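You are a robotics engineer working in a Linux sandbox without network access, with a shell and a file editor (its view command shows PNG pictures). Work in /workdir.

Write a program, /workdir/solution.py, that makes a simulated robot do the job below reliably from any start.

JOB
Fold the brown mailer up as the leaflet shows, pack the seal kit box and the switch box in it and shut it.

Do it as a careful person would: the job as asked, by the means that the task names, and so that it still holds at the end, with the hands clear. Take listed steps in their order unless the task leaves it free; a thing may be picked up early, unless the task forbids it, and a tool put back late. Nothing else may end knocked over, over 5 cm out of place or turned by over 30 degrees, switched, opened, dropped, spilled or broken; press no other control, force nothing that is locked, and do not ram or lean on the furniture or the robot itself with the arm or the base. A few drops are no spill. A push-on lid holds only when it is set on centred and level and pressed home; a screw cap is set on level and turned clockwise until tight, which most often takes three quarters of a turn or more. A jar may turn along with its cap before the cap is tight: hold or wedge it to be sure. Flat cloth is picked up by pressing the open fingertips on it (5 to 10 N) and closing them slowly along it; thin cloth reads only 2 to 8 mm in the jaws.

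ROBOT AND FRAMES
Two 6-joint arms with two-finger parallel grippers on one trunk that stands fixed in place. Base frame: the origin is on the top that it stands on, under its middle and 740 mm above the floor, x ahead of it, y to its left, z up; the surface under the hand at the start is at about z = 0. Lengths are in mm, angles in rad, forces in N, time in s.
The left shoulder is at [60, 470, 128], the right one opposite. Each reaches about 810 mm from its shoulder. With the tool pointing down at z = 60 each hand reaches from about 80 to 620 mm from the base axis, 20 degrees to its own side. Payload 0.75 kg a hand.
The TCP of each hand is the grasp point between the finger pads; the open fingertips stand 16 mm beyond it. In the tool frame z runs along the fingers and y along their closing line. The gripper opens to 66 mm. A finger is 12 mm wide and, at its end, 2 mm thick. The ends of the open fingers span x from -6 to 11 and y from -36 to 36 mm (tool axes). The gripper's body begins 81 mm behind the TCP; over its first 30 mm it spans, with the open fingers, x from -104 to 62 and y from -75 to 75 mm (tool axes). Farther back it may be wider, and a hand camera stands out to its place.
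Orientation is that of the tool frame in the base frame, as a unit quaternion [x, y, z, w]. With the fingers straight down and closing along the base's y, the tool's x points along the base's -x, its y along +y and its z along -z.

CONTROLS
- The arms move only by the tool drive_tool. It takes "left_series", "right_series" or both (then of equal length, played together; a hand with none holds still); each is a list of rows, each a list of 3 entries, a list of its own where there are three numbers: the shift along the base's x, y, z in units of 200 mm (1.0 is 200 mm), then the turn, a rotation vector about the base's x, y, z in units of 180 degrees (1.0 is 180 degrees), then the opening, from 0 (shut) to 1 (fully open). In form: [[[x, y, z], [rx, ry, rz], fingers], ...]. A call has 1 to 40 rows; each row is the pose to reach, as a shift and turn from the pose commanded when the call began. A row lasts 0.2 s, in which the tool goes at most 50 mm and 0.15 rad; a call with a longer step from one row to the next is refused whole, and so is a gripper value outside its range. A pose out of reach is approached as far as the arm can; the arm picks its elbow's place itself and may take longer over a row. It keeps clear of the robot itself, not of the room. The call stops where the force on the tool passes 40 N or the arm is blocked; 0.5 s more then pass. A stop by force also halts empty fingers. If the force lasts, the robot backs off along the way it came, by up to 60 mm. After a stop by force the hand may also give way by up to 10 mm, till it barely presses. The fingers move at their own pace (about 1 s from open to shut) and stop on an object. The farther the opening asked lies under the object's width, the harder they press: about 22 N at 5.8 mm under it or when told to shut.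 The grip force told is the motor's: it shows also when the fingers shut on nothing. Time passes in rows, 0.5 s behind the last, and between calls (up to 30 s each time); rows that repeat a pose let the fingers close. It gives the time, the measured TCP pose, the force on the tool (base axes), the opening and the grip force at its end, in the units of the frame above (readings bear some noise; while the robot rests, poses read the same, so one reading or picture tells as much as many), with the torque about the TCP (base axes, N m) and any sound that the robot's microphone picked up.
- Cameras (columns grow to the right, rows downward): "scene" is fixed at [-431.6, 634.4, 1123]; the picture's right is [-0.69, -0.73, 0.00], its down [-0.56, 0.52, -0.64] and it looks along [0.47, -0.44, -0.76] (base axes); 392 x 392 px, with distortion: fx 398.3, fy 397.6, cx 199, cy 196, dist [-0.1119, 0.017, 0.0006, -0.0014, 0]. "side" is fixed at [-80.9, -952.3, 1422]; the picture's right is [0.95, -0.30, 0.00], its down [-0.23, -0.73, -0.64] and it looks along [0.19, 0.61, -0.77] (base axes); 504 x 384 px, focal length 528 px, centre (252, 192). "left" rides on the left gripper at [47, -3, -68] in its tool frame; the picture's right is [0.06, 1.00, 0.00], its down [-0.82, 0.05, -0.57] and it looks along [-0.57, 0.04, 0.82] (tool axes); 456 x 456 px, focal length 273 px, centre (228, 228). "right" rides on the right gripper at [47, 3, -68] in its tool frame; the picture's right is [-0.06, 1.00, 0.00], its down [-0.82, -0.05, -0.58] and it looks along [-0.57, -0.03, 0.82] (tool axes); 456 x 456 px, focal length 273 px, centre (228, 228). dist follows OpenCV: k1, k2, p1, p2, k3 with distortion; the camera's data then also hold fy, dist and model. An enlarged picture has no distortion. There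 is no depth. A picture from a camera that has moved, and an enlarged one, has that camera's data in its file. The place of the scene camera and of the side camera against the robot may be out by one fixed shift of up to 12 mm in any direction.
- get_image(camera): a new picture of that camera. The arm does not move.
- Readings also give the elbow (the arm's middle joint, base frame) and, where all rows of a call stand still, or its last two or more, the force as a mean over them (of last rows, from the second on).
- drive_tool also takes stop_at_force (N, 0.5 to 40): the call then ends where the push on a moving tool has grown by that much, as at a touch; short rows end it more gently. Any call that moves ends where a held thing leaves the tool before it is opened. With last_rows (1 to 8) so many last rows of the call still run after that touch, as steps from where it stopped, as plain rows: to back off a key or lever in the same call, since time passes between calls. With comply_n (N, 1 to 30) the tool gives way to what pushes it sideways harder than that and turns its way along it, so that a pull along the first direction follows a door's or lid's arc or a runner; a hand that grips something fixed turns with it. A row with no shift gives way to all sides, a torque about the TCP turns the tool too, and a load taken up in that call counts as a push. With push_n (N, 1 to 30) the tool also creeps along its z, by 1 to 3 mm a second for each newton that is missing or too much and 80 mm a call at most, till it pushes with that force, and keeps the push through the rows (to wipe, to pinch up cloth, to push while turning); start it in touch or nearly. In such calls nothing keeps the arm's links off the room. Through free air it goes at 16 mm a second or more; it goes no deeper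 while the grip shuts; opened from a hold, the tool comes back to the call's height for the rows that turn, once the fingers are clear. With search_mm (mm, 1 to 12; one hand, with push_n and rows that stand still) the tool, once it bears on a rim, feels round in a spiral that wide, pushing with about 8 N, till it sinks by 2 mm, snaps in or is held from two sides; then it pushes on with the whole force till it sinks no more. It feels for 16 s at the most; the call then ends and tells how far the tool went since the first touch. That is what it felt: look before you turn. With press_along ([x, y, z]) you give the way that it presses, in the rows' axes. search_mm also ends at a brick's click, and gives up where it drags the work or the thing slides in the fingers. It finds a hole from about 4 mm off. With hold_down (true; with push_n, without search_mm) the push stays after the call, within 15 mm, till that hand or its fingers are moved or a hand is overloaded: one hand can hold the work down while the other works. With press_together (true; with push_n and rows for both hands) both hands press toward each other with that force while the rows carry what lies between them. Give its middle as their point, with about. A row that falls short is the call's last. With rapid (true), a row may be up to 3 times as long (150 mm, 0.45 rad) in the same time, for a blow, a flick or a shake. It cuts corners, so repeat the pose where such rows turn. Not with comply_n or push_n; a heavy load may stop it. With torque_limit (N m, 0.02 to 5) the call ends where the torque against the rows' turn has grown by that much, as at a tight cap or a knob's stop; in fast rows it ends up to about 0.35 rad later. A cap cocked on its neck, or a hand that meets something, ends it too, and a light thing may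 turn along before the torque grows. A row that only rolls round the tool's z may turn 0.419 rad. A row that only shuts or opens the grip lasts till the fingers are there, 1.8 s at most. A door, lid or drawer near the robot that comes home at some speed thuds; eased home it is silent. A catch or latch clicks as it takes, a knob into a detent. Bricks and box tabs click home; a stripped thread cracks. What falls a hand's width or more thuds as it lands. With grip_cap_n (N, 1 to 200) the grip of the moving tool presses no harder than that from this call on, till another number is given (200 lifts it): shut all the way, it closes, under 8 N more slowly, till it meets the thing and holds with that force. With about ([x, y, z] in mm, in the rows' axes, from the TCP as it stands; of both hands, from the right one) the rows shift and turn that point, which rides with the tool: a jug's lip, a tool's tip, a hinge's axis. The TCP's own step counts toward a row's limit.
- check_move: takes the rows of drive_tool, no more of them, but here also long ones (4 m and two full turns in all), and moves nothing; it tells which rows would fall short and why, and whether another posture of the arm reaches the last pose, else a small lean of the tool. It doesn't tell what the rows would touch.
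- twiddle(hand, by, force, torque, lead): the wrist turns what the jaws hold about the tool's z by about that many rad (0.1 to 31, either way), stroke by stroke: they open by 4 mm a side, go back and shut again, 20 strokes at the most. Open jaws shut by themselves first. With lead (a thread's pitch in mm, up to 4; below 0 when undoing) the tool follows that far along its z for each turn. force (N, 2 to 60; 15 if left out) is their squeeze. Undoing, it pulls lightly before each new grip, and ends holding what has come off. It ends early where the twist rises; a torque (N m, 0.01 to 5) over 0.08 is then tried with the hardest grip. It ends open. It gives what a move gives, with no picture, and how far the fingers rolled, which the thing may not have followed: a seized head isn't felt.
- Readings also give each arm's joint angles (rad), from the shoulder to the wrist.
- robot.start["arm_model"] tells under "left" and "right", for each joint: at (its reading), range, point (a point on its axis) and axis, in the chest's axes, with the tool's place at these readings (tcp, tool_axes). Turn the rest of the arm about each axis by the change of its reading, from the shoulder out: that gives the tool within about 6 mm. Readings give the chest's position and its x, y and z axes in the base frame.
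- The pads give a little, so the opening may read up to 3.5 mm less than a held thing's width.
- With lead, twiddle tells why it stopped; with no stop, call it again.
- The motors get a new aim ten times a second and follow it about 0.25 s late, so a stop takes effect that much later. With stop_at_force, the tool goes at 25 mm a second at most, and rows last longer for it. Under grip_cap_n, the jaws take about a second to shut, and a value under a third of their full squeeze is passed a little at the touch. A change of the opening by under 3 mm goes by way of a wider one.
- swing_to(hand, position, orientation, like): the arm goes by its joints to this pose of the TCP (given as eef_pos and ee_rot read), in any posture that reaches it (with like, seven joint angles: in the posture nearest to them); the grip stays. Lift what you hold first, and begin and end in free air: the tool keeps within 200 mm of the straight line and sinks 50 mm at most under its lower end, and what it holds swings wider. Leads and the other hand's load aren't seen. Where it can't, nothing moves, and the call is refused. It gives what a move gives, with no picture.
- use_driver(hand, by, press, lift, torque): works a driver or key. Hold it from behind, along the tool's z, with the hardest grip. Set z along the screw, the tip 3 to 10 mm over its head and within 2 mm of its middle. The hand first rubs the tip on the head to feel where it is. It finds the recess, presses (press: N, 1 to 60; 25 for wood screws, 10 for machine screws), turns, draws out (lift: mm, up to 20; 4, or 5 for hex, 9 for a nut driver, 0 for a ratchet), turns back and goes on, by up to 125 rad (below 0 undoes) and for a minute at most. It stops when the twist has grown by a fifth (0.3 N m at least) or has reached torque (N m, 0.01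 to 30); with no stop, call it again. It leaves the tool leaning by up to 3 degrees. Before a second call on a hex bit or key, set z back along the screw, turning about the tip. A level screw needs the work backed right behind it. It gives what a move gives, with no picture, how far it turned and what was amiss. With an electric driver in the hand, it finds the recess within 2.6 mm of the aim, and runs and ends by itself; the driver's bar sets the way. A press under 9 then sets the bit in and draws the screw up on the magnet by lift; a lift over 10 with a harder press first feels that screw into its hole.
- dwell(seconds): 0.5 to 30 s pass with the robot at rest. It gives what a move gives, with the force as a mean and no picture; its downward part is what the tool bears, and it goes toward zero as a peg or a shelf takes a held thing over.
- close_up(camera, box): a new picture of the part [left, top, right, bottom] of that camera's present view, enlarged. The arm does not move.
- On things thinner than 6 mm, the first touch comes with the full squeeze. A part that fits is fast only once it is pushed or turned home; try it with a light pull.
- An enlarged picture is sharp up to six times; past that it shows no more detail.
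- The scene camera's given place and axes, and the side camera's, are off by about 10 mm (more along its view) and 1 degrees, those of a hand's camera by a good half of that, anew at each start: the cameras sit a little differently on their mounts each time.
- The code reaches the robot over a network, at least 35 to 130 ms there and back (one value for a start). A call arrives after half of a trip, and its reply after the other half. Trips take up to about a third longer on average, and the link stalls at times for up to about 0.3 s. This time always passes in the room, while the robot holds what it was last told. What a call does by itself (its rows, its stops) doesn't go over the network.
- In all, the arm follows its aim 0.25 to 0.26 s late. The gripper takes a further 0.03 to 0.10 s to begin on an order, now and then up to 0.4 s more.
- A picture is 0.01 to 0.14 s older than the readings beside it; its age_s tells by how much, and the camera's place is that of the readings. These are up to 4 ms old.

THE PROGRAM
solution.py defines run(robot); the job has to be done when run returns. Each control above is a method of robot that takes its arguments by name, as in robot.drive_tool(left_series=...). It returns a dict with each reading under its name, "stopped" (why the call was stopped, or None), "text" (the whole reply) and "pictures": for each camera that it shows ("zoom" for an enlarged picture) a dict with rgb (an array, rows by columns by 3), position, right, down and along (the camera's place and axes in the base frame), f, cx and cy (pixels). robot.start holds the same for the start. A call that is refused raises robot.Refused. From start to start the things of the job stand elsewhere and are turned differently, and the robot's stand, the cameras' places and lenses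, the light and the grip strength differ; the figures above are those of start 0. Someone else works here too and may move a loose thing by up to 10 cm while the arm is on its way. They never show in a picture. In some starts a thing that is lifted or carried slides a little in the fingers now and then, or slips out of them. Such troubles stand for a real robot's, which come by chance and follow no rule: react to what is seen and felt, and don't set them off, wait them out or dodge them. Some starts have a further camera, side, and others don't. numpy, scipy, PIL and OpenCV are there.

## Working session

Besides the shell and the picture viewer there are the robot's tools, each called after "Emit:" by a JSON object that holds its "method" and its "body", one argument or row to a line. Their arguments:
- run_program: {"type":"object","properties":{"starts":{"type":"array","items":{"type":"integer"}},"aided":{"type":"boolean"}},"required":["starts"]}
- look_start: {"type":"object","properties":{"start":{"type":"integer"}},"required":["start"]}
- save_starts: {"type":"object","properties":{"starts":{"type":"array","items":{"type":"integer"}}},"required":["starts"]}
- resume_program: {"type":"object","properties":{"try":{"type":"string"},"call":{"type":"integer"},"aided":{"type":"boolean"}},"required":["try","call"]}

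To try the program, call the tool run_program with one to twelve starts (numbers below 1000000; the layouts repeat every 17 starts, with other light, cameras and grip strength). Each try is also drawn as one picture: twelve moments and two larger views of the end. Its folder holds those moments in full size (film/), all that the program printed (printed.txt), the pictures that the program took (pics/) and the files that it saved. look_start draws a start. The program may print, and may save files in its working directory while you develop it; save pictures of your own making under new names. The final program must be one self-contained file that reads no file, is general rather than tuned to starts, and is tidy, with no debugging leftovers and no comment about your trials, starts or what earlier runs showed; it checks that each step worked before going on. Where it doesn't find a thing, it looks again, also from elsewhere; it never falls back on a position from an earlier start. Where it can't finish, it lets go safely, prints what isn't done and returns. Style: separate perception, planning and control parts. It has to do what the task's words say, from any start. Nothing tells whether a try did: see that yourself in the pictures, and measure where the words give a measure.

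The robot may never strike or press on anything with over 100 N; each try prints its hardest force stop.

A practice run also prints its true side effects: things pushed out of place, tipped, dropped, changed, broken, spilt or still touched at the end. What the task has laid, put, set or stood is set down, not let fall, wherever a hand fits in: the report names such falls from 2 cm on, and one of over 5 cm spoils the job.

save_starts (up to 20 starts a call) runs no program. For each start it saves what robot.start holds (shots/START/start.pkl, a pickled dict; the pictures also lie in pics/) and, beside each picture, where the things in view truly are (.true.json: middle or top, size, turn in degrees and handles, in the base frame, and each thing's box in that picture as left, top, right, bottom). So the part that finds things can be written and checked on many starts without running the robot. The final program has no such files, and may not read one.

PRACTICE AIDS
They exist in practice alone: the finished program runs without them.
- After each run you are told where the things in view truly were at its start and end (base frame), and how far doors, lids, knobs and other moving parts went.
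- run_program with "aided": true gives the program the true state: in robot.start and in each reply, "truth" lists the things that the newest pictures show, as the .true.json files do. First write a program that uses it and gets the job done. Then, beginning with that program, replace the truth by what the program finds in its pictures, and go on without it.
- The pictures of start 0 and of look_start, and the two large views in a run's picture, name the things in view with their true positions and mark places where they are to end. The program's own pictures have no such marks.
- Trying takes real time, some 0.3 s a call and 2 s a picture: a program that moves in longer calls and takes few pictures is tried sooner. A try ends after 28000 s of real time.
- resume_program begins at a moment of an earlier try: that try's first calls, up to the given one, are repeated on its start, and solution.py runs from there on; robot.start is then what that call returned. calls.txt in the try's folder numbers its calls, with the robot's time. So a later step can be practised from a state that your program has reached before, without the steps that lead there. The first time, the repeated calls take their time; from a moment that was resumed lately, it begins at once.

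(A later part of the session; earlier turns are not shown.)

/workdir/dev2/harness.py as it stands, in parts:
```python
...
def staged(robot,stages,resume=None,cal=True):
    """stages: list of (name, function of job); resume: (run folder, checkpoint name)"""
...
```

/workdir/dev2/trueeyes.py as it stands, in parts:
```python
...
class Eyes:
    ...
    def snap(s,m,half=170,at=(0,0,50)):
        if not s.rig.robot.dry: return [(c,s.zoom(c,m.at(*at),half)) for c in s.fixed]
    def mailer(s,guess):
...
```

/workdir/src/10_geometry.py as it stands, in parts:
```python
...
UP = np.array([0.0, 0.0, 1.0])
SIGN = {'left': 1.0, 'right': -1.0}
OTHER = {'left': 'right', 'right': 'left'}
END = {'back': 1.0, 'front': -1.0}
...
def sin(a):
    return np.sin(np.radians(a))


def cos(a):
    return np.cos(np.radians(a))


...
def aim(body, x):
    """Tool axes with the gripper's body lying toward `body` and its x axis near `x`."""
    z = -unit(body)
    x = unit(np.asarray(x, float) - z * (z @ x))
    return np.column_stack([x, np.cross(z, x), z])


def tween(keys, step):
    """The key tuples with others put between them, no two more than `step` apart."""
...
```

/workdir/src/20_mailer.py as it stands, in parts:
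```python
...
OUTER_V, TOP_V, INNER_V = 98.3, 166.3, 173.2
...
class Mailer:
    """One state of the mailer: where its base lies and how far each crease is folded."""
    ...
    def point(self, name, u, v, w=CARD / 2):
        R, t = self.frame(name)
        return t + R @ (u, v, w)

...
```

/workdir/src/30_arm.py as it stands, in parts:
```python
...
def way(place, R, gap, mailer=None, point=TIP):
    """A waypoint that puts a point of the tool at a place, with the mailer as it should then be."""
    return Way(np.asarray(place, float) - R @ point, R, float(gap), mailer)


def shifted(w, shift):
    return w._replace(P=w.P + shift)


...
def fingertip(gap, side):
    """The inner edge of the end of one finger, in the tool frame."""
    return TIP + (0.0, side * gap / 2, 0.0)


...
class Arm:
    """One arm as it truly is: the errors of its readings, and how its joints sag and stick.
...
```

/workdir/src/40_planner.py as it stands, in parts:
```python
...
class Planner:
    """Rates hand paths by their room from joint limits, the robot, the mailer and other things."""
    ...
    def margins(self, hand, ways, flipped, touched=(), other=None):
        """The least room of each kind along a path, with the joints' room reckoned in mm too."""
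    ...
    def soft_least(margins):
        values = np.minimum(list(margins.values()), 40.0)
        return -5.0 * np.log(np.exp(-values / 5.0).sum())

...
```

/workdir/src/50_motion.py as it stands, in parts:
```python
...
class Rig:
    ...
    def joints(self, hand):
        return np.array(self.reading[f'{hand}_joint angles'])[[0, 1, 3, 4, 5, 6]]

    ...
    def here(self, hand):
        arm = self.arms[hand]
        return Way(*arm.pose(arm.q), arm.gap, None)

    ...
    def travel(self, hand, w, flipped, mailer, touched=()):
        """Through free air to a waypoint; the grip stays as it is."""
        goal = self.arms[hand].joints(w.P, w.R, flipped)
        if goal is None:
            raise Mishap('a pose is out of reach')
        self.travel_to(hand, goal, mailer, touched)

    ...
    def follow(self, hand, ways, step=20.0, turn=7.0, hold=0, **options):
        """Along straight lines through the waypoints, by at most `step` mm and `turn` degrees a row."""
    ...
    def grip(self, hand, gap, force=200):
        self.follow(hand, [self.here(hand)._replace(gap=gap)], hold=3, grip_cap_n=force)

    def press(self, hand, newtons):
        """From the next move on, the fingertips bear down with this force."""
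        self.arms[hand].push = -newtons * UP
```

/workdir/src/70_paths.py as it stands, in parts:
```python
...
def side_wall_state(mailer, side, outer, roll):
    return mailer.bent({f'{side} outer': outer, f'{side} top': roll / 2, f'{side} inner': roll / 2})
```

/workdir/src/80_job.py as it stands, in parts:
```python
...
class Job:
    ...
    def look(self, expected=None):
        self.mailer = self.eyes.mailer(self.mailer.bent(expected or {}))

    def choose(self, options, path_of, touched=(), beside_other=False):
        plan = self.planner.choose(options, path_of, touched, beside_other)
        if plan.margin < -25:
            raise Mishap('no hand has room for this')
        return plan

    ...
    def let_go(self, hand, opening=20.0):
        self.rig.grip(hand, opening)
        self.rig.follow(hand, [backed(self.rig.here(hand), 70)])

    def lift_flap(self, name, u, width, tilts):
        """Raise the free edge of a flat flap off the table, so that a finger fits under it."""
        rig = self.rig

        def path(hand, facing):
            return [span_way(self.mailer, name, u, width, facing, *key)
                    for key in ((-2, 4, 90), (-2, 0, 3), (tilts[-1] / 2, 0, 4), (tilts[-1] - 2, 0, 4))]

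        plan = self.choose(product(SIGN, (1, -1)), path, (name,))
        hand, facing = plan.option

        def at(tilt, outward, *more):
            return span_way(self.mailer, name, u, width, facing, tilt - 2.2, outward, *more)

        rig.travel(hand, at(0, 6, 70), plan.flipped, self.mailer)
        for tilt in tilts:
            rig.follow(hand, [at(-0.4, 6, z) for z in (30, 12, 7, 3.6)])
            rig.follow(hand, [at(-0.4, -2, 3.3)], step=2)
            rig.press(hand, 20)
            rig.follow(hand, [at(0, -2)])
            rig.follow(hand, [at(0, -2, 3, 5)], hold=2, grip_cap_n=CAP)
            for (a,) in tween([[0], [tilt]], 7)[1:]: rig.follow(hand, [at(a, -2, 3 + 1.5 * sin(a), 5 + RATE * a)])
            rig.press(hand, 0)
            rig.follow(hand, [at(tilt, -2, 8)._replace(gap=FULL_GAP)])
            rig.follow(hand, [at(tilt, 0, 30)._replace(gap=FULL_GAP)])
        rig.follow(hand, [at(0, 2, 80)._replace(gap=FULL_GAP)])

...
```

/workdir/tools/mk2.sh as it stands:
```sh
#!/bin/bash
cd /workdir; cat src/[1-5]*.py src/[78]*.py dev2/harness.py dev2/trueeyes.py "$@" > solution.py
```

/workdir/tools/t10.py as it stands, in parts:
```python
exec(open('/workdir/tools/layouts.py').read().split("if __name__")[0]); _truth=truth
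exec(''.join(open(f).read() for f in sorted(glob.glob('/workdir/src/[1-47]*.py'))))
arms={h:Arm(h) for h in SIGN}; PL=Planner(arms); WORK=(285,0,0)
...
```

Emit:
{"method": "run_program", "body": {
  "starts": [4,8],
  "aided": true
}}

```text
start 4: the program ran to its end; ended at 415 s after 180 calls; force stops 0; side effects: none; picture: runs/025_start4/film.png
truly, at the start (base frame, mm): brown mailer middle [162.0, 155.0, 2.0], turned -86.0 degrees; seal kit box middle [463.0, -213.0, 10.0], turned 146.0 degrees; brown mailer inside top [166.0, 155.0, 3.0], turned -86.0 degrees; switch box middle [209.0, -170.0, 11.0], turned -57.0 degrees; brown mailer lid middle [351.0, 169.0, 2.0], turned to -0.0 degrees (shut 90.0, open 0.0); brown mailer tuck flap middle [441.0, 176.0, 2.0], turned to -0.0 degrees (shut 90.0, open 0.0); brown mailer right lid wing middle [360.0, 57.0, 2.0], turned to 0.0 degrees (shut 90.0, open 0.0); mailer leaflet middle [592.0, 127.0, 133.0], turned -91.0 degrees; brown mailer left lid wing middle [343.0, 281.0, 2.0], turned to 0.0 degrees (shut 90.0, open 0.0); brown mailer back wall middle [257.0, 162.0, 2.0], turned to -0.0 degrees (shut 90.0, open 0.0); brown mailer right back ear middle [265.0, 40.0, 2.0], turned to 0.0 degrees (shut 90.0, open 0.0); brown mailer left back ear middle [247.0, 284.0, 2.0], turned to 0.0 degrees (shut 90.0, open 0.0); brown mailer right inner wall middle [177.0, -51.0, 2.0], turned to 0.0 degrees (shut 90.0, open 0.0); brown mailer right wall top middle [175.0, -15.0, 2.0], turned to 0.0 degrees (shut 90.0, open 0.0); brown mailer right outer wall middle [172.0, 23.0, 2.0], turned to 0.0 degrees (shut 90.0, open 0.0); brown mailer left outer wall middle [152.0, 287.0, 2.0], turned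 to 0.0 degrees (shut 90.0, open 0.0)
truly, at the end (base frame, mm): brown mailer middle [273.0, -1.0, 2.0], turned -91.0 degrees; seal kit box middle [491.0, -301.0, 10.0], turned 180.0 degrees; brown mailer inside top [277.0, -1.0, 3.0], turned -91.0 degrees; switch box middle [399.0, -390.0, 11.0], turned 0.0 degrees; brown mailer tuck flap middle [391.0, -2.0, 212.0], turned to -0.0 degrees (shut 90.0, open 0.0); brown mailer right lid wing middle [366.0, -114.0, 126.0], turned to 0.2 degrees (shut 90.0, open 0.0); brown mailer left lid wing middle [368.0, 111.0, 126.0], turned to 0.2 degrees (shut 90.0, open 0.0); brown mailer lid middle [367.0, -2.0, 125.0], turned to 0.0 degrees (shut 90.0, open 0.0); brown mailer right front ear middle [232.0, -104.0, 37.0], turned to 71.0 degrees (shut 90.0, open 0.0); brown mailer right back ear middle [316.0, -104.0, 40.0], turned to 73.6 degrees (shut 90.0, open 0.0); brown mailer left front ear middle [234.0, 104.0, 37.0], turned to 70.5 degrees (shut 90.0, open 0.0); brown mailer left back ear middle [318.0, 101.0, 40.0], turned to 74.8 degrees (shut 90.0, open 0.0); brown mailer right wall top middle [271.0, -170.0, 2.0], turned to 0.0 degrees (shut 90.0, open 0.0); brown mailer right outer wall middle [271.0, -133.0, 2.0], turned to 0.3 degrees (shut 90.0, open 0.0); brown mailer front wall middle [207.0, 0.0, 35.0], turned to 82.7 degrees (shut 90.0, open 0.0); brown mailer right inner wall middle [270.0, -207.0, 2.0], turned to -0.0 degrees (shut 90.0, open 0.0)
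truly, parts that move: brown mailer lid turns from 90 (shut) to 0 (open) degrees: -0 at the start, -0 to 0.1 on the way, 0 at the end; brown mailer tuck flap turns from 90 (shut) to 0 (open) degrees: -0 at the start, -0 to -0 on the way, -0 at the end; brown mailer right lid wing turns from 90 (shut) to 0 (open) degrees: 0 at the start, 0 to 0.2 on the way, 0.2 at the end; brown mailer left lid wing turns from 90 (shut) to 0 (open) degrees: 0 at the start, 0 to 0.2 on the way, 0.2 at the end; brown mailer back wall turns from 90 (shut) to 0 (open) degrees: -0 at the start, -0 to 141.9 on the way, 75 at the end; brown mailer right back ear turns from 90 (shut) to 0 (open) degrees: 0 at the start, -12.3 to 125.7 on the way, 73.6 at the end; brown mailer left back ear turns from 90 (shut) to 0 (open) degrees: 0 at the start, -13.3 to 127.6 on the way, 74.8 at the end; brown mailer right inner wall turns from 90 (shut) to 0 (open) degrees: 0 at the start, -0.1 to 0 on the way, -0 at the end

start 8: the program ran to its end; ended at 72 s after 50 calls; force stops 0; side effects: none; picture: runs/025_start8/film.png
truly, at the start (base frame, mm): brown mailer middle [133.0, 65.0, 2.0], turned -83.0 degrees; seal kit box middle [520.0, -277.0, 10.0], turned 65.0 degrees; brown mailer inside top [137.0, 65.0, 3.0], turned -83.0 degrees; switch box middle [172.0, -226.0, 11.0], turned 140.0 degrees; brown mailer lid middle [321.0, 88.0, 2.0], turned to 0.0 degrees (shut 90.0, open 0.0); brown mailer tuck flap middle [410.0, 99.0, 2.0], turned to -0.0 degrees (shut 90.0, open 0.0); brown mailer right lid wing middle [335.0, -24.0, 2.0], turned to 0.0 degrees (shut 90.0, open 0.0); mailer leaflet middle [556.0, 91.0, 133.0], turned -102.0 degrees; brown mailer back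 wall middle [228.0, 76.0, 2.0], turned to -0.0 degrees (shut 90.0, open 0.0); brown mailer left lid wing middle [308.0, 199.0, 2.0], turned to 0.0 degrees (shut 90.0, open 0.0); brown mailer right back ear middle [241.0, -46.0, 2.0], turned to 0.0 degrees (shut 90.0, open 0.0); brown mailer left back ear middle [211.0, 198.0, 2.0], turned to 0.0 degrees (shut 90.0, open 0.0); stapler arm middle [581.0, -475.0, 41.0], turned to -0.0 degrees (shut 0.0, open 9.0); brown mailer right outer wall middle [149.0, -67.0, 2.0], turned to 0.0 degrees (shut 90.0, open 0.0); brown mailer right wall top middle [153.0, -104.0, 2.0], turned to 0.0 degrees (shut 90.0, open 0.0); brown mailer left outer wall middle [117.0, 196.0, 2.0], turned to 0.0 degrees (shut 90.0, open 0.0)
truly, at the end (base frame, mm): brown mailer middle [133.0, 56.0, 2.0], turned -83.0 degrees; seal kit box middle [520.0, -277.0, 10.0], turned 65.0 degrees; brown mailer inside top [137.0, 57.0, 3.0], turned -83.0 degrees; switch box middle [402.0, -391.0, 11.0], turned -179.0 degrees; brown mailer left back ear middle [211.0, 190.0, 3.0], turned to 3.3 degrees (shut 90.0, open 0.0); brown mailer left lid wing middle [307.0, 192.0, 2.0], turned to 0.2 degrees (shut 90.0, open 0.0); brown mailer left outer wall middle [116.0, 188.0, 2.0], turned to 0.1 degrees (shut 90.0, open 0.0); brown mailer left wall top middle [111.0, 225.0, 2.0], turned to -0.0 degrees (shut 90.0, open 0.0); brown mailer back wall middle [228.0, 69.0, 2.0], turned to -0.0 degrees (shut 90.0, open 0.0); brown mailer left inner wall middle [107.0, 261.0, 2.0], turned to -0.0 degrees (shut 90.0, open 0.0); brown mailer lid middle [321.0, 81.0, 2.0], turned to 0.0 degrees (shut 90.0, open 0.0); brown mailer left front ear middle [24.0, 166.0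, 2.0], turned to 0.0 degrees (shut 90.0, open 0.0); brown mailer tuck flap middle [411.0, 92.0, 2.0], turned to -0.1 degrees (shut 90.0, open 0.0); brown mailer front wall middle [39.0, 44.0, 2.0], turned to -0.0 degrees (shut 90.0, open 0.0); brown mailer right back ear middle [243.0, -53.0, 2.0], turned to 0.0 degrees (shut 90.0, open 0.0); brown mailer right lid wing middle [336.0, -31.0, 2.0], turned to 0.0 degrees (shut 90.0, open 0.0)
truly, parts that move: brown mailer lid turns from 90 (shut) to 0 (open) degrees: 0 at the start, 0 to 0.1 on the way, 0 at the end; brown mailer tuck flap turns from 90 (shut) to 0 (open) degrees: -0 at the start, -0.1 to -0 on the way, -0.1 at the end; brown mailer right lid wing turns from 90 (shut) to 0 (open) degrees: 0 at the start, 0 to 0 on the way, 0 at the end; brown mailer back wall turns from 90 (shut) to 0 (open) degrees: -0 at the start, -0 to -0 on the way, -0 at the end; brown mailer left lid wing turns from 90 (shut) to 0 (open) degrees: 0 at the start, 0 to 0.2 on the way, 0.2 at the end; brown mailer right back ear turns from 90 (shut) to 0 (open) degrees: 0 at the start, 0 to 0 on the way, 0 at the end; brown mailer left back ear turns from 90 (shut) to 0 (open) degrees: 0 at the start, 0 to 15.1 on the way, 3.3 at the end; stapler arm turns from 0 (shut) to 9 (open) degrees: -0 at the start, -0 to -0 on the way, -0 at the end
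```

```bash
cd /workdir; sed -n '/#### back/,$p' runs/025_start8/log.txt | cut -c1-110; sed -n '/#### back/,$p' runs/025_start4/log.txt | cut -c1-110
```

```text
#### back at call 12
  plan ('left', 40, 1) flip -2 {'shoulder': 0, 'left wing': 6, 'table': 12, 'joints': 14} 0.1s
  plan ('left', 1)  32 {} 0.0s
13 21s sw l e0/0 F[ 2 -5 0] g65.9/0 M(133,65,7) 
14 23s dr l e1/0 F[ 1 -2 2] g61.9/0 M(133,65,7) 
15 24s dr l e1/0 F[-1 4 0] g62.0/0 M(133,62,7) 
16 25s dr l e1/0 F[ 0 -3 14] g62.1/2 M(132,62,7) 
17 31s dr l e1/0 F[ 1 -3 13] g61.5/3 M(132,62,7) 
18 32s dr l e2/0 F[-2 4 7] g61.3/2 M(132,63,7) lbe=7
19 33s dr l e2/0 F[-2 7 12] g61.1/1 M(132,63,7) lbe=15
20 34s dr l e3/0 F[0 5 6] g52.4/0 M(133,61,8) lbe=4
21 36s dr l e4/1 F[-1 7 5] g51.1/0 M(133,61,8) 
22 36s dr l e2/0 F[ 0 1 -3] g65.8/0 M(133,58,7) 
23 37s dr l e2/0 F[ 0 1 -3] g65.8/0 M(133,58,7) 
24 40s dr l e1/0 F[ 0 -1 2] g61.9/0 M(133,58,7) 
25 41s dr l e1/0 F[-2 6 3] g61.6/0 M(133,56,7) 
26 42s dr l e1/0 F[ 2 -3 14] g62.6/2 M(133,56,7) 
27 44s dr l e1/0 F[ 1 -3 11] g58.4/2 M(133,58,7) 
28 45s dr l e2/0 F[-4 10 21] g55.1/0 M(133,59,8) 
29 46s dr l e2/1 F[-2 5 9] g54.2/0 M(133,59,8) 
30 47s dr l e2/0 F[-1 5 9] g52.8/0 M(132,60,7) 
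31 49s dr l e3/1 F[-3 5 8] g50.6/0 M(133,60,8) 
32 50s dr l e4/0 F[-2 10 14] g51.3/0 M(133,60,8) 
33 51s dr l e5/1 F[-2 6 6] g48.5/0 M(133,60,8) 
34 52s dr l e6/1 F[-2 7 6] g47.0/0 M(133,59,8) 
35 54s dr l e2/1 F[ 0 2 -4] g66.0/0 M(133,56,7) 
36 54s dr l e1/0 F[-1 1 -3] g66.0/0 M(133,56,7) 
37 57s dr l e1/0 F[ 2 -4 0] g66.0/0 M(133,56,7) 
38 59s sw l e1/0 F[-3 4 -4] g66.0/0 M(133,56,7) 
39 60s dr r e9/1 F[ 0 0 -1] g66.0/0 M(133,56,7) 
40 62s sw r e2/0 F[ 0 0 -3] g66.0/0 M(133,56,7) 
  look M(133,56,7) lbe=3
  plan ('left', 40, 1) flip -2 {'shoulder': 0, 'left wing': 6, 'table': 12, 'joints': 12} 0.1s
45 65s sw l e2/1 F[ 0 -1 2] g66.0/0 M(133,56,7) 
46 68s sw l e1/0 F[1 0 0] g66.0/0 M(133,56,7) 
47 69s dr l e2/0 F[1 0 2] g66.0/0 M(133,56,7) 
48 72s dr l e1/0 F[0 1 2] g0.1/22 M(133,56,7) 
FAILED the card is not between the fingers
#### back at call 18
  plan ('left', 40, 1) flip -0 {'shoulder': 2, 'left wing': 6, 'table': 12} 0.1s
  plan ('left', -1)  28 {} 0.0s
19 34s sw l e0/0 F[ 3 -3 0] g65.7/0 M(162,155,4) 
20 35s dr l e1/0 F[ 1 -1 2] g62.1/0 M(162,155,4) 
21 37s dr l e1/0 F[-3 3 0] g62.1/0 M(162,152,4) 
22 38s dr l e1/0 F[ 3 -2 16] g63.0/2 M(162,152,4) 
23 44s dr l e1/0 F[ 2 -4 16] g61.5/3 M(162,152,4) 
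24 45s dr l e1/1 F[-3 5 10] g61.1/1 M(162,152,4) lbe=7
25 46s dr l e1/0 F[-1 5 8] g61.0/2 M(162,152,4) lbe=15
26 48s dr l e2/1 F[-3 6 11] g60.4/2 M(162,152,4) lbe=23
27 49s dr l e2/1 F[-2 8 12] g59.8/2 M(162,152,4) lbe=30
28 50s dr l e1/0 F[ 0 0 -3] g65.8/0 M(162,152,4) lbe=9
29 51s dr l e1/0 F[ 0 0 -3] g65.8/0 M(162,152,4) 
30 54s dr l e1/0 F[1 0 3] g61.7/1 M(162,153,4) 
31 56s dr l e1/0 F[-2 3 0] g61.7/0 M(162,153,4) 
32 57s dr l e2/0 F[ 1 -3 16] g62.5/2 M(162,153,4) 
33 58s dr l e1/0 F[ 3 -2 17] g61.1/3 M(162,153,4) 
34 59s dr l e2/0 F[-4 5 10] g60.7/2 M(162,153,4) lbe=15
35 60s dr l e2/0 F[-3 5 9] g60.1/2 M(162,153,4) lbe=23
36 62s dr l e2/1 F[-2 5 7] g59.8/2 M(162,153,4) lbe=29
37 63s dr l e2/1 F[-1 6 10] g59.0/2 M(162,153,4) lbe=36
38 64s dr l e3/1 F[-3 7 11] g58.6/2 M(162,153,4) lbe=43
39 66s dr l e3/1 F[-2 6 10] g58.0/3 M(162,153,4) lbe=50
40 67s dr l e3/1 F[-2 7 10] g56.9/3 M(162,153,4) lbe=57
41 68s dr l e1/0 F[ 0 1 -3] g66.2/0 M(162,152,4) lbe=25
42 69s dr l e1/0 F[ 0 1 -3] g66.2/0 M(162,152,4) 
43 71s dr l e1/0 F[ 3 -4 0] g66.2/0 M(162,152,4) 
44 73s sw l e1/0 F[-2 3 -4] g66.2/0 M(162,152,4) 
45 75s dr r e14/2 F[0 0 0] g65.5/0 M(162,152,4) 
46 76s sw r e3/1 F[ 0 0 -3] g65.5/0 M(162,152,4) 
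  look M(162,152,4) lbe=25
  plan ('left', 40, 1) flip 0 {'shoulder': 2, 'left wing': 6, 'table': 12} 0.1s
51 80s sw l e2/0 F[ 0 -1 2] g66.2/0 M(162,152,4) 
52 82s sw l e0/0 F[1 0 1] g66.2/0 M(162,152,4) 
53 84s dr l e0/0 F[1 1 3] g66.2/0 M(162,152,4) 
54 86s dr l e2/1 F[ 2 -1 7] g2.1/28 M(162,146,4) lbe=44
55 89s dr l e1/1 F[ 4 -1 0] g1.9/28 M(163,147,5) ba=51 lbe=17
56 94s dr l e2/1 F[-6 2 1] g1.8/28 M(282,-2,-1) ba=47 fr=4 lbe=19 tilt6 z12
57 98s dr l e10/12 F[ 1 -2 0] g2.0/28 M(281,-4,-1) ba=132 lbe=-10 tilt2 z4
58 100s dr l e3/1 F[2 0 5] g2.3/28 M(282,-3,-1) ba=140 lbe=-12 rbe=-5 tilt2 z3
59 126s dw M(280,-2,-1) ba=142 rbe=-12
60 130s dr l e1/0 F[-4 2 2] g1.8/28 M(278,1,-5) ba=85 lbe=5 tilt3 z8
61 132s dr l e1/0 F[-1 0 0] g20.0/0 M(278,1,-5) ba=82
62 133s dr l e1/0 F[ 4 -2 -2] g20.0/0 M(278,1,-5) 
63 136s dr l e1/0 F[0 0 0] g65.5/0 M(278,1,-5) 
64 137s sw l e1/0 F[ 0 -1 -3] g65.5/0 M(278,1,-5) rbe=-1
65 139s sw l e1/0 F[-3 4 -2] g65.5/0 M(278,1,-5) 
66 141s sw l e1/0 F[-3 3 -4] g65.5/0 M(278,1,-5) 
  look M(278,1,-5) ba=82 lbe=4
#### front at call 70
  plan ('left', 40, 1) flip -5 {'left wing': -2, 'shoulder': 2, 'joints': 4, 'wrist': 4, 'table': 12} 0.1s
  plan ('left', -1)  27 {} 0.0s
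71 144s sw l e1/0 F[ 0 -1 2] g65.5/0 M(278,1,-5) 
72 146s dr l e1/1 F[ 1 -1 2] g61.5/0 M(278,1,-5) 
73 148s dr l e0/0 F[-1 4 0] g61.5/0 M(278,-1,-4) 
74 148s dr l e2/0 F[ 2 -3 12] g62.0/1 M(278,-1,-4) 
75 150s dr l e2/0 F[ 1 -4 16] g60.6/3 M(278,-0,-4) 
76 151s dr l e2/0 F[-2 6 10] g60.4/2 M(278,-0,-4) lfe=8
77 152s dr l e2/0 F[-2 8 8] g60.1/2 M(278,-0,-4) lfe=15
78 154s dr l e3/0 F[-2 8 10] g59.7/2 M(278,-1,-4) lfe=22
79 155s dr l e2/0 F[ 0 5 10] g59.3/2 M(279,-2,-4) lfe=30
80 156s dr l e1/0 F[ 1 0 -4] g66.2/0 M(279,-3,-4) lfe=9
81 157s dr l e1/1 F[ 0 1 -3] g66.2/0 M(279,-3,-4) 
82 160s dr l e2/0 F[0 1 5] g62.8/0 M(279,-3,-4) lfe=2
83 162s dr l e1/0 F[-2 3 0] g61.4/0 M(279,-3,-4) lfe=8
84 163s dr l e1/0 F[ 0 -1 9] g61.8/2 M(279,-3,-4) 
85 164s dr l e2/0 F[ 2 -2 16] g58.1/2 M(278,-1,-4) 
86 166s dr l e2/0 F[-2 8 12] g56.5/0 M(278,-1,-4) lfe=15
87 166s dr l e2/0 F[-3 7 11] g56.4/4 M(279,-2,-4) lfe=17
88 167s dr l e3/0 F[-2 8 7] g56.1/4 M(279,-2,-4) lfe=24
89 169s dr l e2/0 F[-1 7 10] g53.9/11 M(279,-4,-4) lfe=30
90 170s dr l e3/1 F[-1 6 7] g54.1/2 M(279,-5,-4) lfe=35
91 170s dr l e4/1 F[-1 8 8] g54.1/2 M(279,-5,-4) lfe=42
92 171s dr l e4/1 F[ 0 8 10] g53.8/2 M(279,-5,-4) lfe=48
93 173s dr l e2/0 F[ 0 1 -3] g65.9/0 M(279,-6,-4) lfe=19
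94 174s dr l e1/0 F[ 0 1 -2] g65.9/0 M(279,-6,-4) 
95 176s dr l e1/0 F[ 2 -5 0] g65.9/0 M(279,-6,-4) 
96 178s sw l e1/0 F[-1 -1 -3] g65.9/0 M(279,-6,-4) 
  look M(279,-6,-4) ba=79 lbe=3 lfe=19
  plan ('left', 40, 1) flip -5 {'left wing': -2, 'wrist': 3, 'joints': 3, 'shoulder': 6, 'table': 12} 0.1s
101 181s sw l e1/0 F[ 0 -4 2] g65.9/0 M(279,-7,-4) 
102 183s sw l e1/0 F[-1 -4 1] g65.9/0 M(279,-6,-4) 
103 185s sw l e1/0 F[0 0 2] g65.9/0 M(279,-6,-4) 
104 186s dr l e0/0 F[0 2 2] g65.9/0 M(279,-6,-4) 
105 188s dr l e4/1 F[-2 4 11] g2.5/28 M(282,-15,-3) ba=77 lfe=43
106 193s dr l e2/1 F[-3 2 3] g2.2/28 M(282,-15,-3) fr=50 lfe=17
107 197s dr l e4/2 F[-5 2 5] g2.5/28 M(287,-9,-1) fr=140 lfe=-12 rfe=-4 tilt2 z3
108 223s dw M(290,-9,0) fr=141 rfe=-10
109 226s dr l e0/0 F[ 3 -2 -3] g1.9/28 M(287,-6,1) fr=85 lfe=1 rfe=-1
110 228s dr l e1/0 F[0 0 1] g20.0/0 M(286,-6,1) 
111 229s dr l e1/0 F[ 3 -3 -1] g20.0/0 M(286,-6,1) 
112 232s dr l e1/0 F[0 0 0] g66.1/0 M(286,-6,1) 
113 234s sw l e1/0 F[-2 4 -2] g66.1/0 M(286,-6,1) 
114 236s sw l e1/0 F[-2 5 -4] g66.1/0 M(286,-6,1) 
  look M(286,-6,1) ba=77 fr=84 lbe=3
#### e1 at call 118
  plan ('left', Grasp(panel='left back ear', point=(105.5, 133.0), slant=(50.00000000000001), facing=1.0))  1 
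119 239s sw l e1/1 F[0 0 2] g66.1/0 M(286,-6,1) 
120 240s sw l e3/1 F[1 0 2] g66.1/0 M(286,-6,1) 
121 242s dr l e1/0 F[-4 2 1] g29.9/0 M(286,-6,1) 
122 244s dr l e2/0 F[-3 2 2] g2.1/28 M(286,-6,1) 
123 248s dr l e56/71 F[-1 4 1] g2.1/28 M(293,-12,5) ba=70 lbe=56
124 252s dr l e3/1 F[-2 7 0] g2.1/28 M(294,-12,6) ba=72 lbe=126
125 272s dw M(295,-12,5) 
126 275s dr l e1/0 F[ 1 -4 -1] g2.1/28 M(293,-12,6) ba=76 lbe=75
127 276s dr l e2/0 F[ 1 -4 -1] g19.9/0 M(293,-12,6) 
128 278s dr l e2/0 F[ 0 0 -4] g19.9/0 M(293,-12,6) 
129 280s dr l e4/0 F[ 1 0 -3] g65.8/0 M(293,-12,6) 
130 282s sw l e1/0 F[ 0 0 -4] g65.8/0 M(293,-12,6) 
  look M(293,-12,6) ba=76 fr=84 lbe=75
#### e2 at call 134
  plan ('right', Grasp(panel='right back ear', point=(105.5, -133.0), slant=(-50.00000000000001), facing=-1.0)
135 285s sw r e1/0 F[1 0 3] g65.5/0 M(293,-12,6) 
136 286s sw r e3/1 F[2 0 1] g65.5/0 M(293,-12,6) 
137 288s dr r e1/0 F[2 0 2] g30.2/0 M(293,-12,6) 
138 290s dr r e1/0 F[0 0 3] g1.5/28 M(293,-11,6) 
139 294s dr r e50/63 F[-2 -4 0] g2.0/28 M(304,-2,-1) ba=70 rbe=62
140 297s dr r e3/1 F[-3 -6 1] g1.8/28 M(304,-2,-1) ba=73 rbe=125
141 318s dw M(304,-3,-0) 
142 321s dr r e2/1 F[3 4 0] g1.8/28 M(304,-3,-0) ba=76 rbe=74
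143 322s dr r e2/1 F[ 2 4 -1] g20.1/0 M(304,-3,-1) 
144 324s dr r e1/0 F[ 2 4 -1] g20.1/0 M(304,-3,-1) 
145 326s dr r e3/0 F[ 1 2 -1] g65.9/0 M(304,-3,-1) 
146 328s sw r e2/0 F[ 0 0 -4] g65.9/0 M(304,-3,-1) 
  look M(304,-3,-1) ba=76 fr=84 lbe=75 rbe=74
#### e3 at call 150
  plan ('left', Grasp(panel='left front ear', point=(-95.5, 138.0), slant=(165.00000000000003), facing=-1.0)) 
151 331s sw l e0/0 F[ 3 -4 1] g65.8/0 M(304,-3,-1) 
152 332s dr l e1/0 F[-1 -1 3] g30.0/0 M(304,-3,-1) 
153 334s dr l e2/0 F[0 2 5] g2.0/28 M(304,-3,-1) 
154 339s dr l e18/24 F[-2 6 -1] g2.0/28 M(288,-12,-9) fr=82 lfe=102
155 340s dr l e2/0 F[-2 6 0] g2.0/28 M(288,-12,-10) lfe=126
156 361s dw M(288,-13,-10) 
157 364s dr l e1/0 F[ 2 -5 0] g2.0/28 M(288,-12,-10) lfe=71
158 366s dr l e1/0 F[ 2 -3 -1] g19.9/0 M(288,-12,-10) 
159 367s dr l e2/0 F[ 0 0 -2] g19.9/0 M(288,-12,-10) 
160 369s dr l e5/1 F[ 3 -5 0] g66.1/0 M(288,-12,-10) 
161 371s sw l e1/0 F[-1 0 -4] g66.1/0 M(288,-12,-10) 
  look M(288,-12,-10) ba=75 fr=83 lbe=75 lfe=70 rbe=74
#### e4 at call 165
  plan ('right', Grasp(panel='right front ear', point=(-95.5, -138.0), slant=(-165.00000000000003), facing=1.0
166 374s sw r e1/0 F[1 4 1] g65.9/0 M(288,-12,-10) 
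167 376s dr r e1/0 F[0 1 2] g29.9/0 M(288,-12,-10) 
168 377s dr r e1/0 F[0 0 5] g1.8/28 M(288,-12,-10) 
169 382s dr r e19/24 F[-3 -4 0] g1.8/28 M(273,-1,-1) rfe=102
170 384s dr r e2/0 F[-2 -6 -1] g1.8/28 M(272,-1,-1) rfe=126
171 404s dw M(273,0,-0) 
172 407s dr r e2/0 F[ 2 4 -1] g1.8/28 M(273,-0,-1) rfe=71
173 409s dr r e1/0 F[ 2 3 -1] g19.6/0 M(273,-1,-1) 
174 410s dr r e1/0 F[ 0 0 -2] g19.6/0 M(273,-1,-1) 
175 412s dr r e4/0 F[ 0 0 -4] g66.0/0 M(273,-1,-1) 
176 414s sw r e2/0 F[ 0 0 -3] g66.0/0 M(273,-1,-1) 
  look M(273,-1,-1) ba=75 fr=83 lbe=75 lfe=70 rbe=74 rfe=71
#### end at call 180
```

View /workdir/runs/025_start4/film.png

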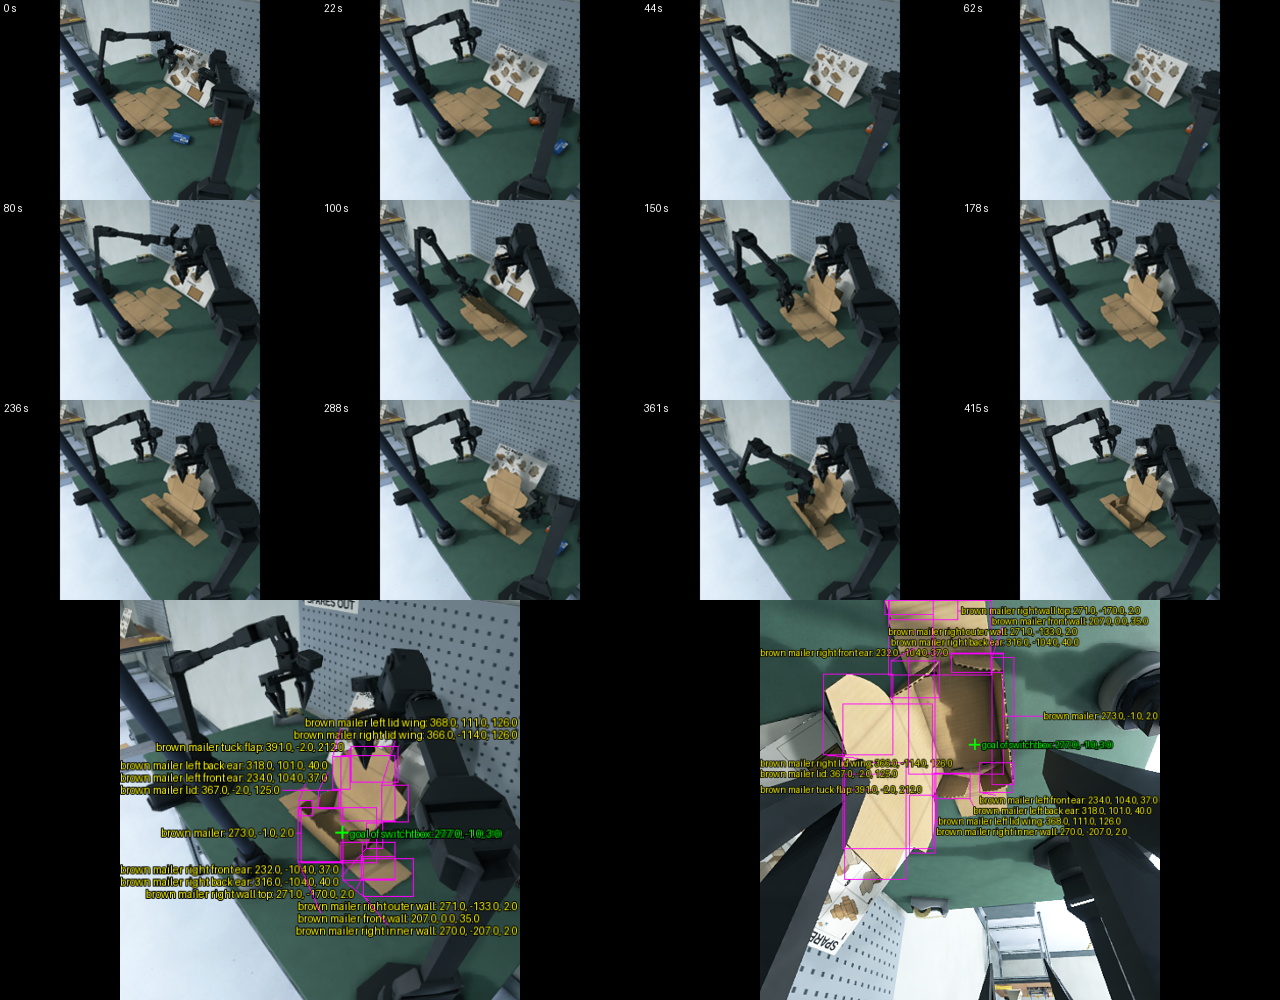

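```bash
cd /workdir; python - <<'E'
s=open('src/80_job.py').read()
s=s.replace("grip_cap_n=CAP","grip_cap_n=5")
s=s.replace("            for (a,) in tween([[0], [tilt]], 7)[1:]: rig.follow(hand, [at(a, -2, 3 + 1.5 * sin(a), 5 + RATE * a)])\n",
"            rig.follow(hand, [at(a, -2, 3 + 1.5 * sin(a), 5 + 0.2 * a) for (a,) in tween([[0], [tilt]], 3)[1:]])\n")
s+='''
    def hold_down(self, hand, u, v):
        """Closed fingertips press the mailer's floor onto the table."""
        def path(hand, facing):
            R = self.mailer.axes @ aim(UP, (facing, 0, 0))
            return [way(self.mailer.at(u, v, w), R, 0, self.mailer) for w in (130, 15, 6, 2)]

        plan = self.choose([(hand, 1)], path)
        ways = path(*plan.option)
        self.rig.grip(hand, 0)
        self.rig.travel(hand, ways[0], plan.flipped, self.mailer)
        self.rig.follow(hand, ways)
        self.rig.press(hand, 18)
        self.rig.follow(hand, ways[-1:])

    def lift_off(self, hand, height=130.0):
        self.rig.press(hand, 0)
        self.rig.follow(hand, [shifted(self.rig.here(hand), height * UP)], step=30)

    def roll_wall(self, side):
        """Raise a side wall over the ears and roll its inner half down till the tabs click."""
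        rig, inner = self.rig, f'{side} inner'
        self.lift_flap(inner, 0, 66, (25,))
        self.look({inner: 7})

        def path(hand, facing, keys=ROLL_OVER + ROLL_DOWN[1:], step=20):
            return [roll_way(self.mailer, side, facing, *key) for key in tween(keys, step)]

        touched = [f'{side} {part}' for part in ('inner', 'top', 'outer', 'back ear', 'front ear')]
        plan = self.choose(product([side], (1, -1)), path, touched)
        self.hold_down(OTHER[side], -12, -52 * SIGN[side])
        ways = path(*plan.option, ROLL_OVER, 5)
        rig.grip(side, 0)
        rig.travel(side, shifted(ways[0], 50 * UP), plan.flipped, self.mailer)
        rig.follow(side, [shifted(ways[0], 12 * UP), shifted(ways[0], 4 * UP), ways[0]])
        for k in range(len(ROLL_OVER) - 1):
            rig.follow(side, path(*plan.option, ROLL_OVER[k:k + 2], 5)); self.eyes.snap(self.mailer, 150, (0, 100 * SIGN[side], 50))
        self.lift_off(OTHER[side], 150)
        rig.follow(OTHER[side], [shifted(rig.here(OTHER[side]), (0, -80 * SIGN[side], 0))], step=30)
        for k in range(len(ROLL_DOWN) - 1):
            rig.follow(side, path(*plan.option, ROLL_DOWN[k:k + 2], 5)); self.eyes.snap(self.mailer, 150, (0, 100 * SIGN[side], 50))
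        rig.grip(side, 0)
        self.let_go(side, 26)
        self.look({f'{side} outer': 90, f'{side} top': 90, inner: 90})
'''
open('src/80_job.py','w').write(s)
s=open('src/70_paths.py').read()
s+='''

# Outer wall's angle, roll of the inner wall, fingertip's distance from its crease, hand's elevation, opening.
ROLL_OVER = [(0, 1, 80, 41, 0), (0, 1, 63, 41, 0), (0, 14, 60, 37, 0), (8, 30, 56, 30, 0), (24, 45, 50, 25, 0),
             (50, 52, 45, 27, 66), (70, 55, 45, 36, 66), (85, 70, 42, 46, 66), (90, 90, 38, 53, 66),
             (90, 125, 42, 62, 46)]
ROLL_DOWN = [ROLL_OVER[-1], (90, 150, 45, 76, 34), (90, 165, 47, 84, 24), (90, 180, 48, 90, 11)]


def roll_way(mailer, side, facing, outer, roll, reach, elevation, gap):
    """The upper finger leads the inner wall by its back; the lower one comes to lie on the outer wall."""
    s = SIGN[side]
    state = side_wall_state(mailer, side, outer, roll)
    R = mailer.axes @ aim((0, s * cos(elevation), sin(elevation)), (facing, 0, 0))
    return way(state.point(f'{side} inner', -8, s * (INNER_V + reach), 0), R, gap, state, fingertip(gap, s * facing))
'''
open('src/70_paths.py','w').write(s)
E
cat > dev2/x1.py <<'E'
def run(robot):
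    staged(robot,[('s1',lambda J:J.roll_wall('left')),('s2',lambda J:J.roll_wall('right')),('end',lambda J:0)],(25,'end'))
E
tools/mk2.sh dev2/x1.py; python tools/dry2.py 4 187,203,206,208,210,212,214,217 | cut -c1-190
```

```text
#### s1 at call 180
  plan ('left', 1)  -5 {'left back ear': -1, 'left front ear': 0} 0.0s
  plan ('left', -1)  -12 {'left wing': -9, 'lid': -6, 'tuck': 2, 'table': 8, 'shoulder': 9} 0.1s
  plan ('right', 1)  16 {} 0.0s
#### s2 at call 218
  plan ('right', 1)  -5 {'right back ear': -1, 'right front ear': 0} 0.0s
  plan ('right', -1)  -12 {'right wing': -9, 'lid': -5, 'tuck': 2, 'table': 8, 'shoulder': 10} 0.1s
  plan ('left', 1)  3 {'left inner': 6, 'left top': 9, 'left outer': 13} 0.0s
#### end at call 256
 time 123.20000000000003
```

View /workdir/view/a.png

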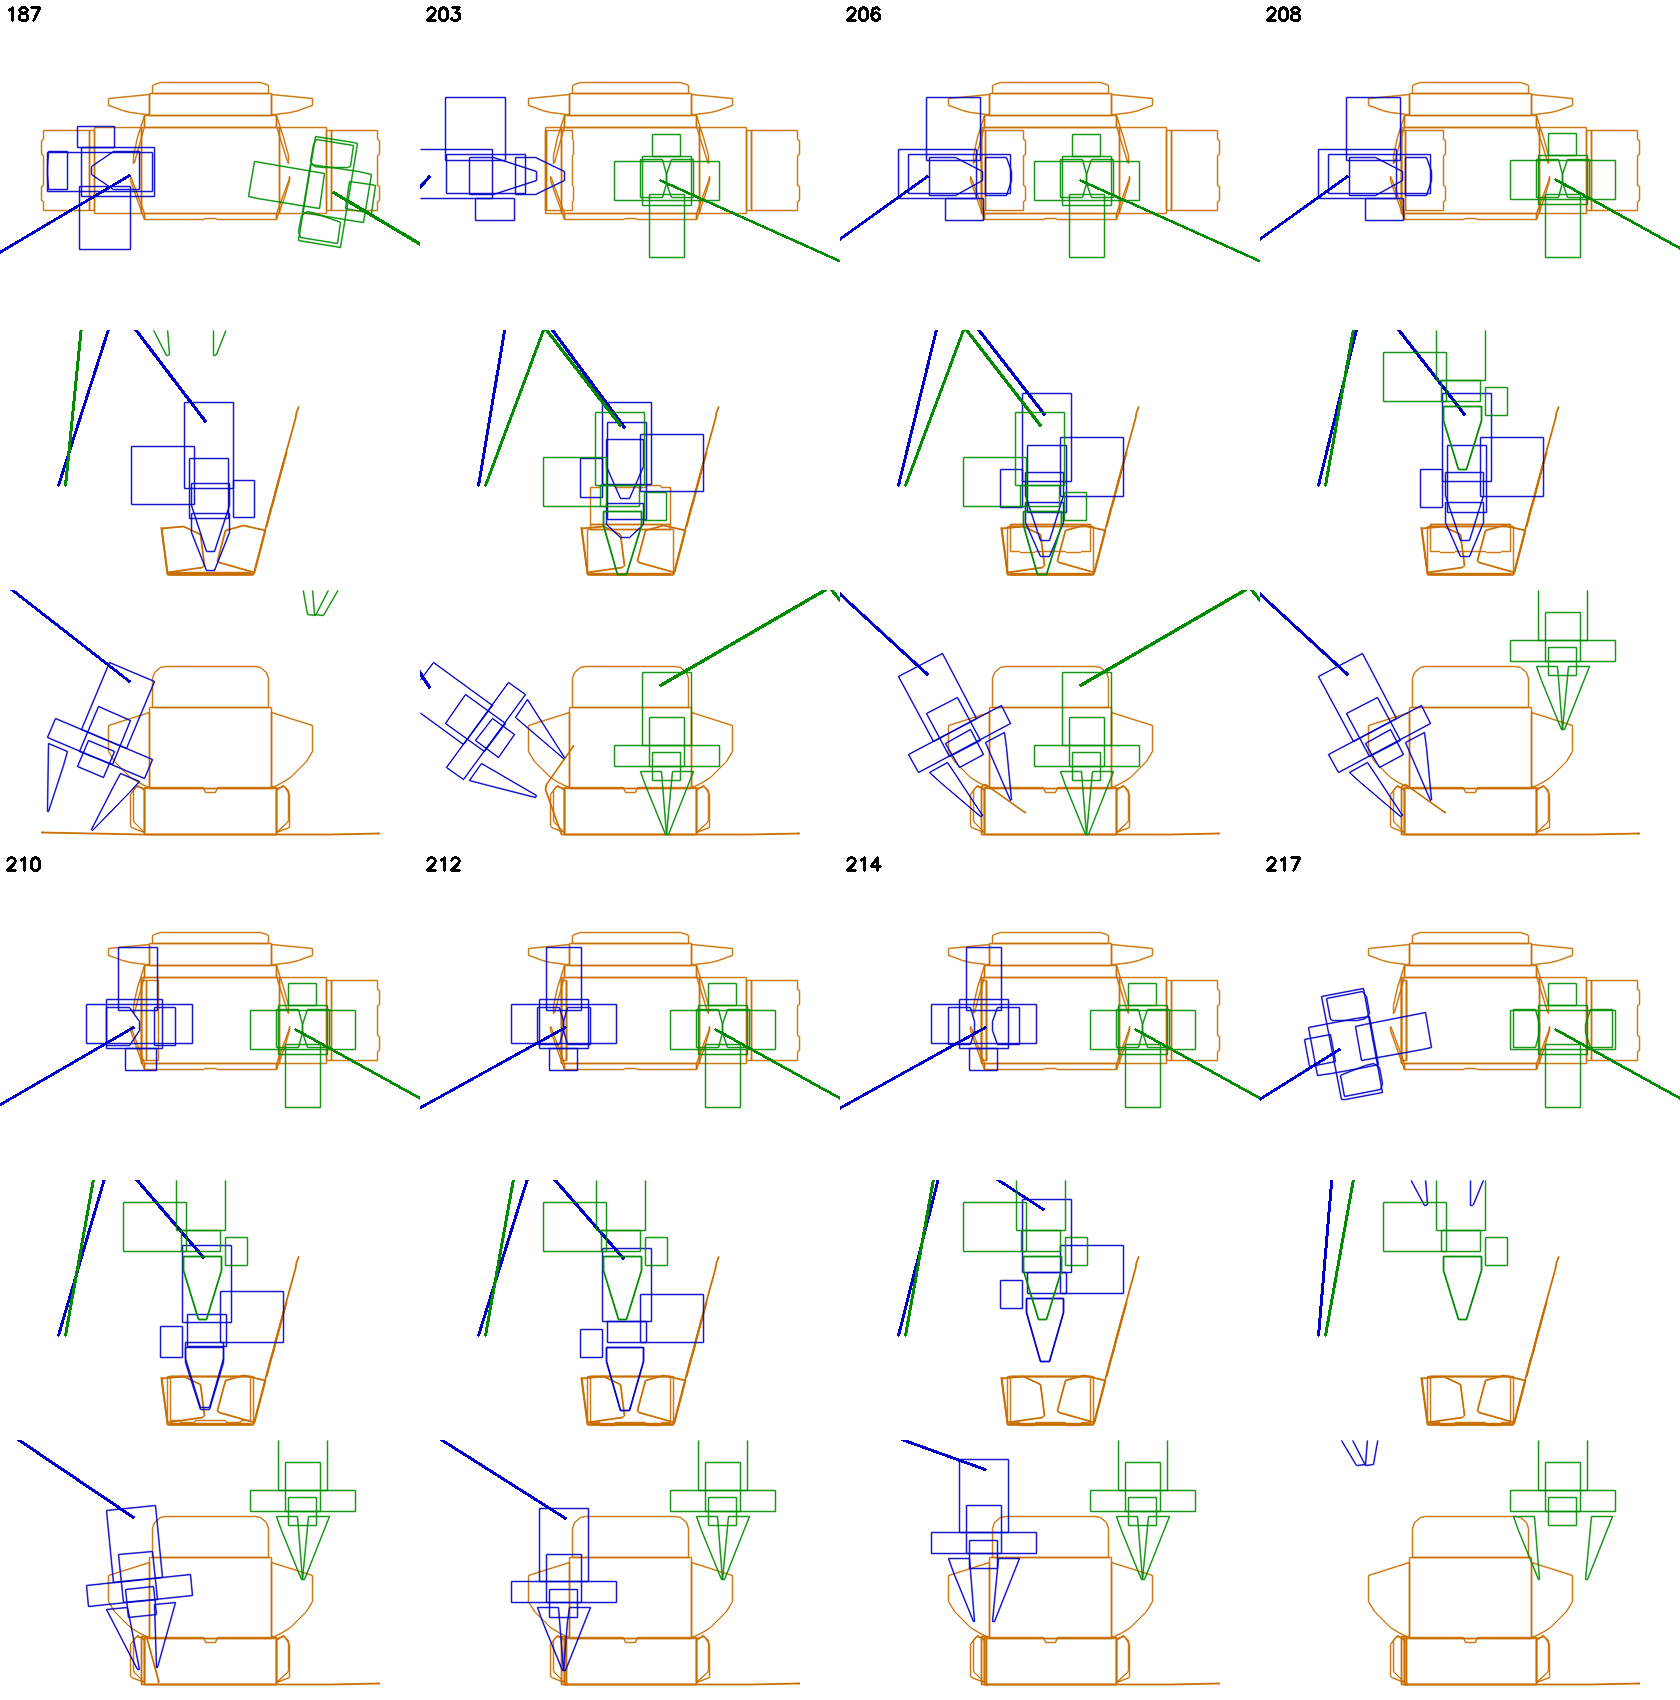

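```bash
cd /workdir; cat > tools/pl.py <<'E'
import glob
exec(''.join(open(f).read() for f in sorted(glob.glob('/workdir/src/[1-47]*.py'))))
np.set_printoptions(precision=2,suppress=True,linewidth=200)
arms={h:Arm(h) for h in SIGN}; PL=Planner(arms)
def report(hand,ways,touched=(),q=False):
    for f in (False,True):
        W=PL.margins(hand,ways,f,touched); print(hand,'flip' if f else '    ','%.0f'%PL.soft_least(W),{k:int(v) for k,v in sorted(W.items(),key=lambda t:t[1]) if v<15})
        if q:
            for w in ways: print('   ',arms[hand].joints(w.P,w.R,f))
E
python - <<'E'
exec(open('/workdir/tools/pl.py').read())
m=Mailer(285,0,0,{'back':80,'front':83,**{f'{s} {e} ear':75 for s in SIGN for e in END}})
T=[f'left {part}' for part in ('inner', 'top', 'outer', 'back ear', 'front ear')]
report('left',[roll_way(m,'left',1,*k) for k in ROLL_OVER+ROLL_DOWN[1:]],T,True)
E
```

```text
left      -100 {'reach': -100}
    [0.25 0.14 2.59 1.44 0.83 2.13]
    [0.32 0.15 2.57 1.5  0.8  2.15]
    [0.3  0.13 2.58 1.52 0.87 2.12]
    [0.3  0.09 2.57 1.57 0.97 2.13]
    [0.4  0.04 2.54 1.66 0.99 2.2 ]
    [0.53 0.08 2.47 1.73 0.89 2.23]
    [0.7  0.04 2.33 1.51 0.67 2.6 ]
    [0.83 0.1  2.18 1.14 0.54 3.05]
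    [ 0.88  0.14  2.1   0.86  0.53 -2.94]
    [ 0.94  0.21  2.    0.52  0.59 -2.59]
    [ 1.    0.29  1.84  0.18  0.81 -2.25]
    [ 1.03  0.35  1.75  0.07  0.95 -2.15]
    [ 1.05  0.39  1.69  0.    1.06 -2.09]
left flip -12 {'joints': -11, 'table': 8, 'shoulder': 11}
    [ 0.25  0.14  2.59 -1.7  -0.83 -1.01]
    [ 0.32  0.15  2.57 -1.65 -0.8  -1.  ]
    [ 0.3   0.13  2.58 -1.62 -0.87 -1.02]
    [ 0.3   0.09  2.57 -1.57 -0.97 -1.01]
    [ 0.4   0.04  2.54 -1.49 -0.99 -0.94]
    [ 0.53  0.08  2.47 -1.41 -0.89 -0.91]
    [ 0.7   0.04  2.33 -1.63 -0.67 -0.54]
    [ 0.83  0.1   2.18 -2.   -0.54 -0.09]
    [ 0.88  0.14  2.1  -2.28 -0.53  0.2 ]
    [ 0.94  0.21  2.   -2.62 -0.59  0.55]
    [ 1.    0.29  1.84 -2.96 -0.81  0.89]
    [ 1.03  0.35  1.75 -3.08 -0.95  0.99]
    [ 1.05  0.39  1.69 -3.14 -1.06  1.05]
```

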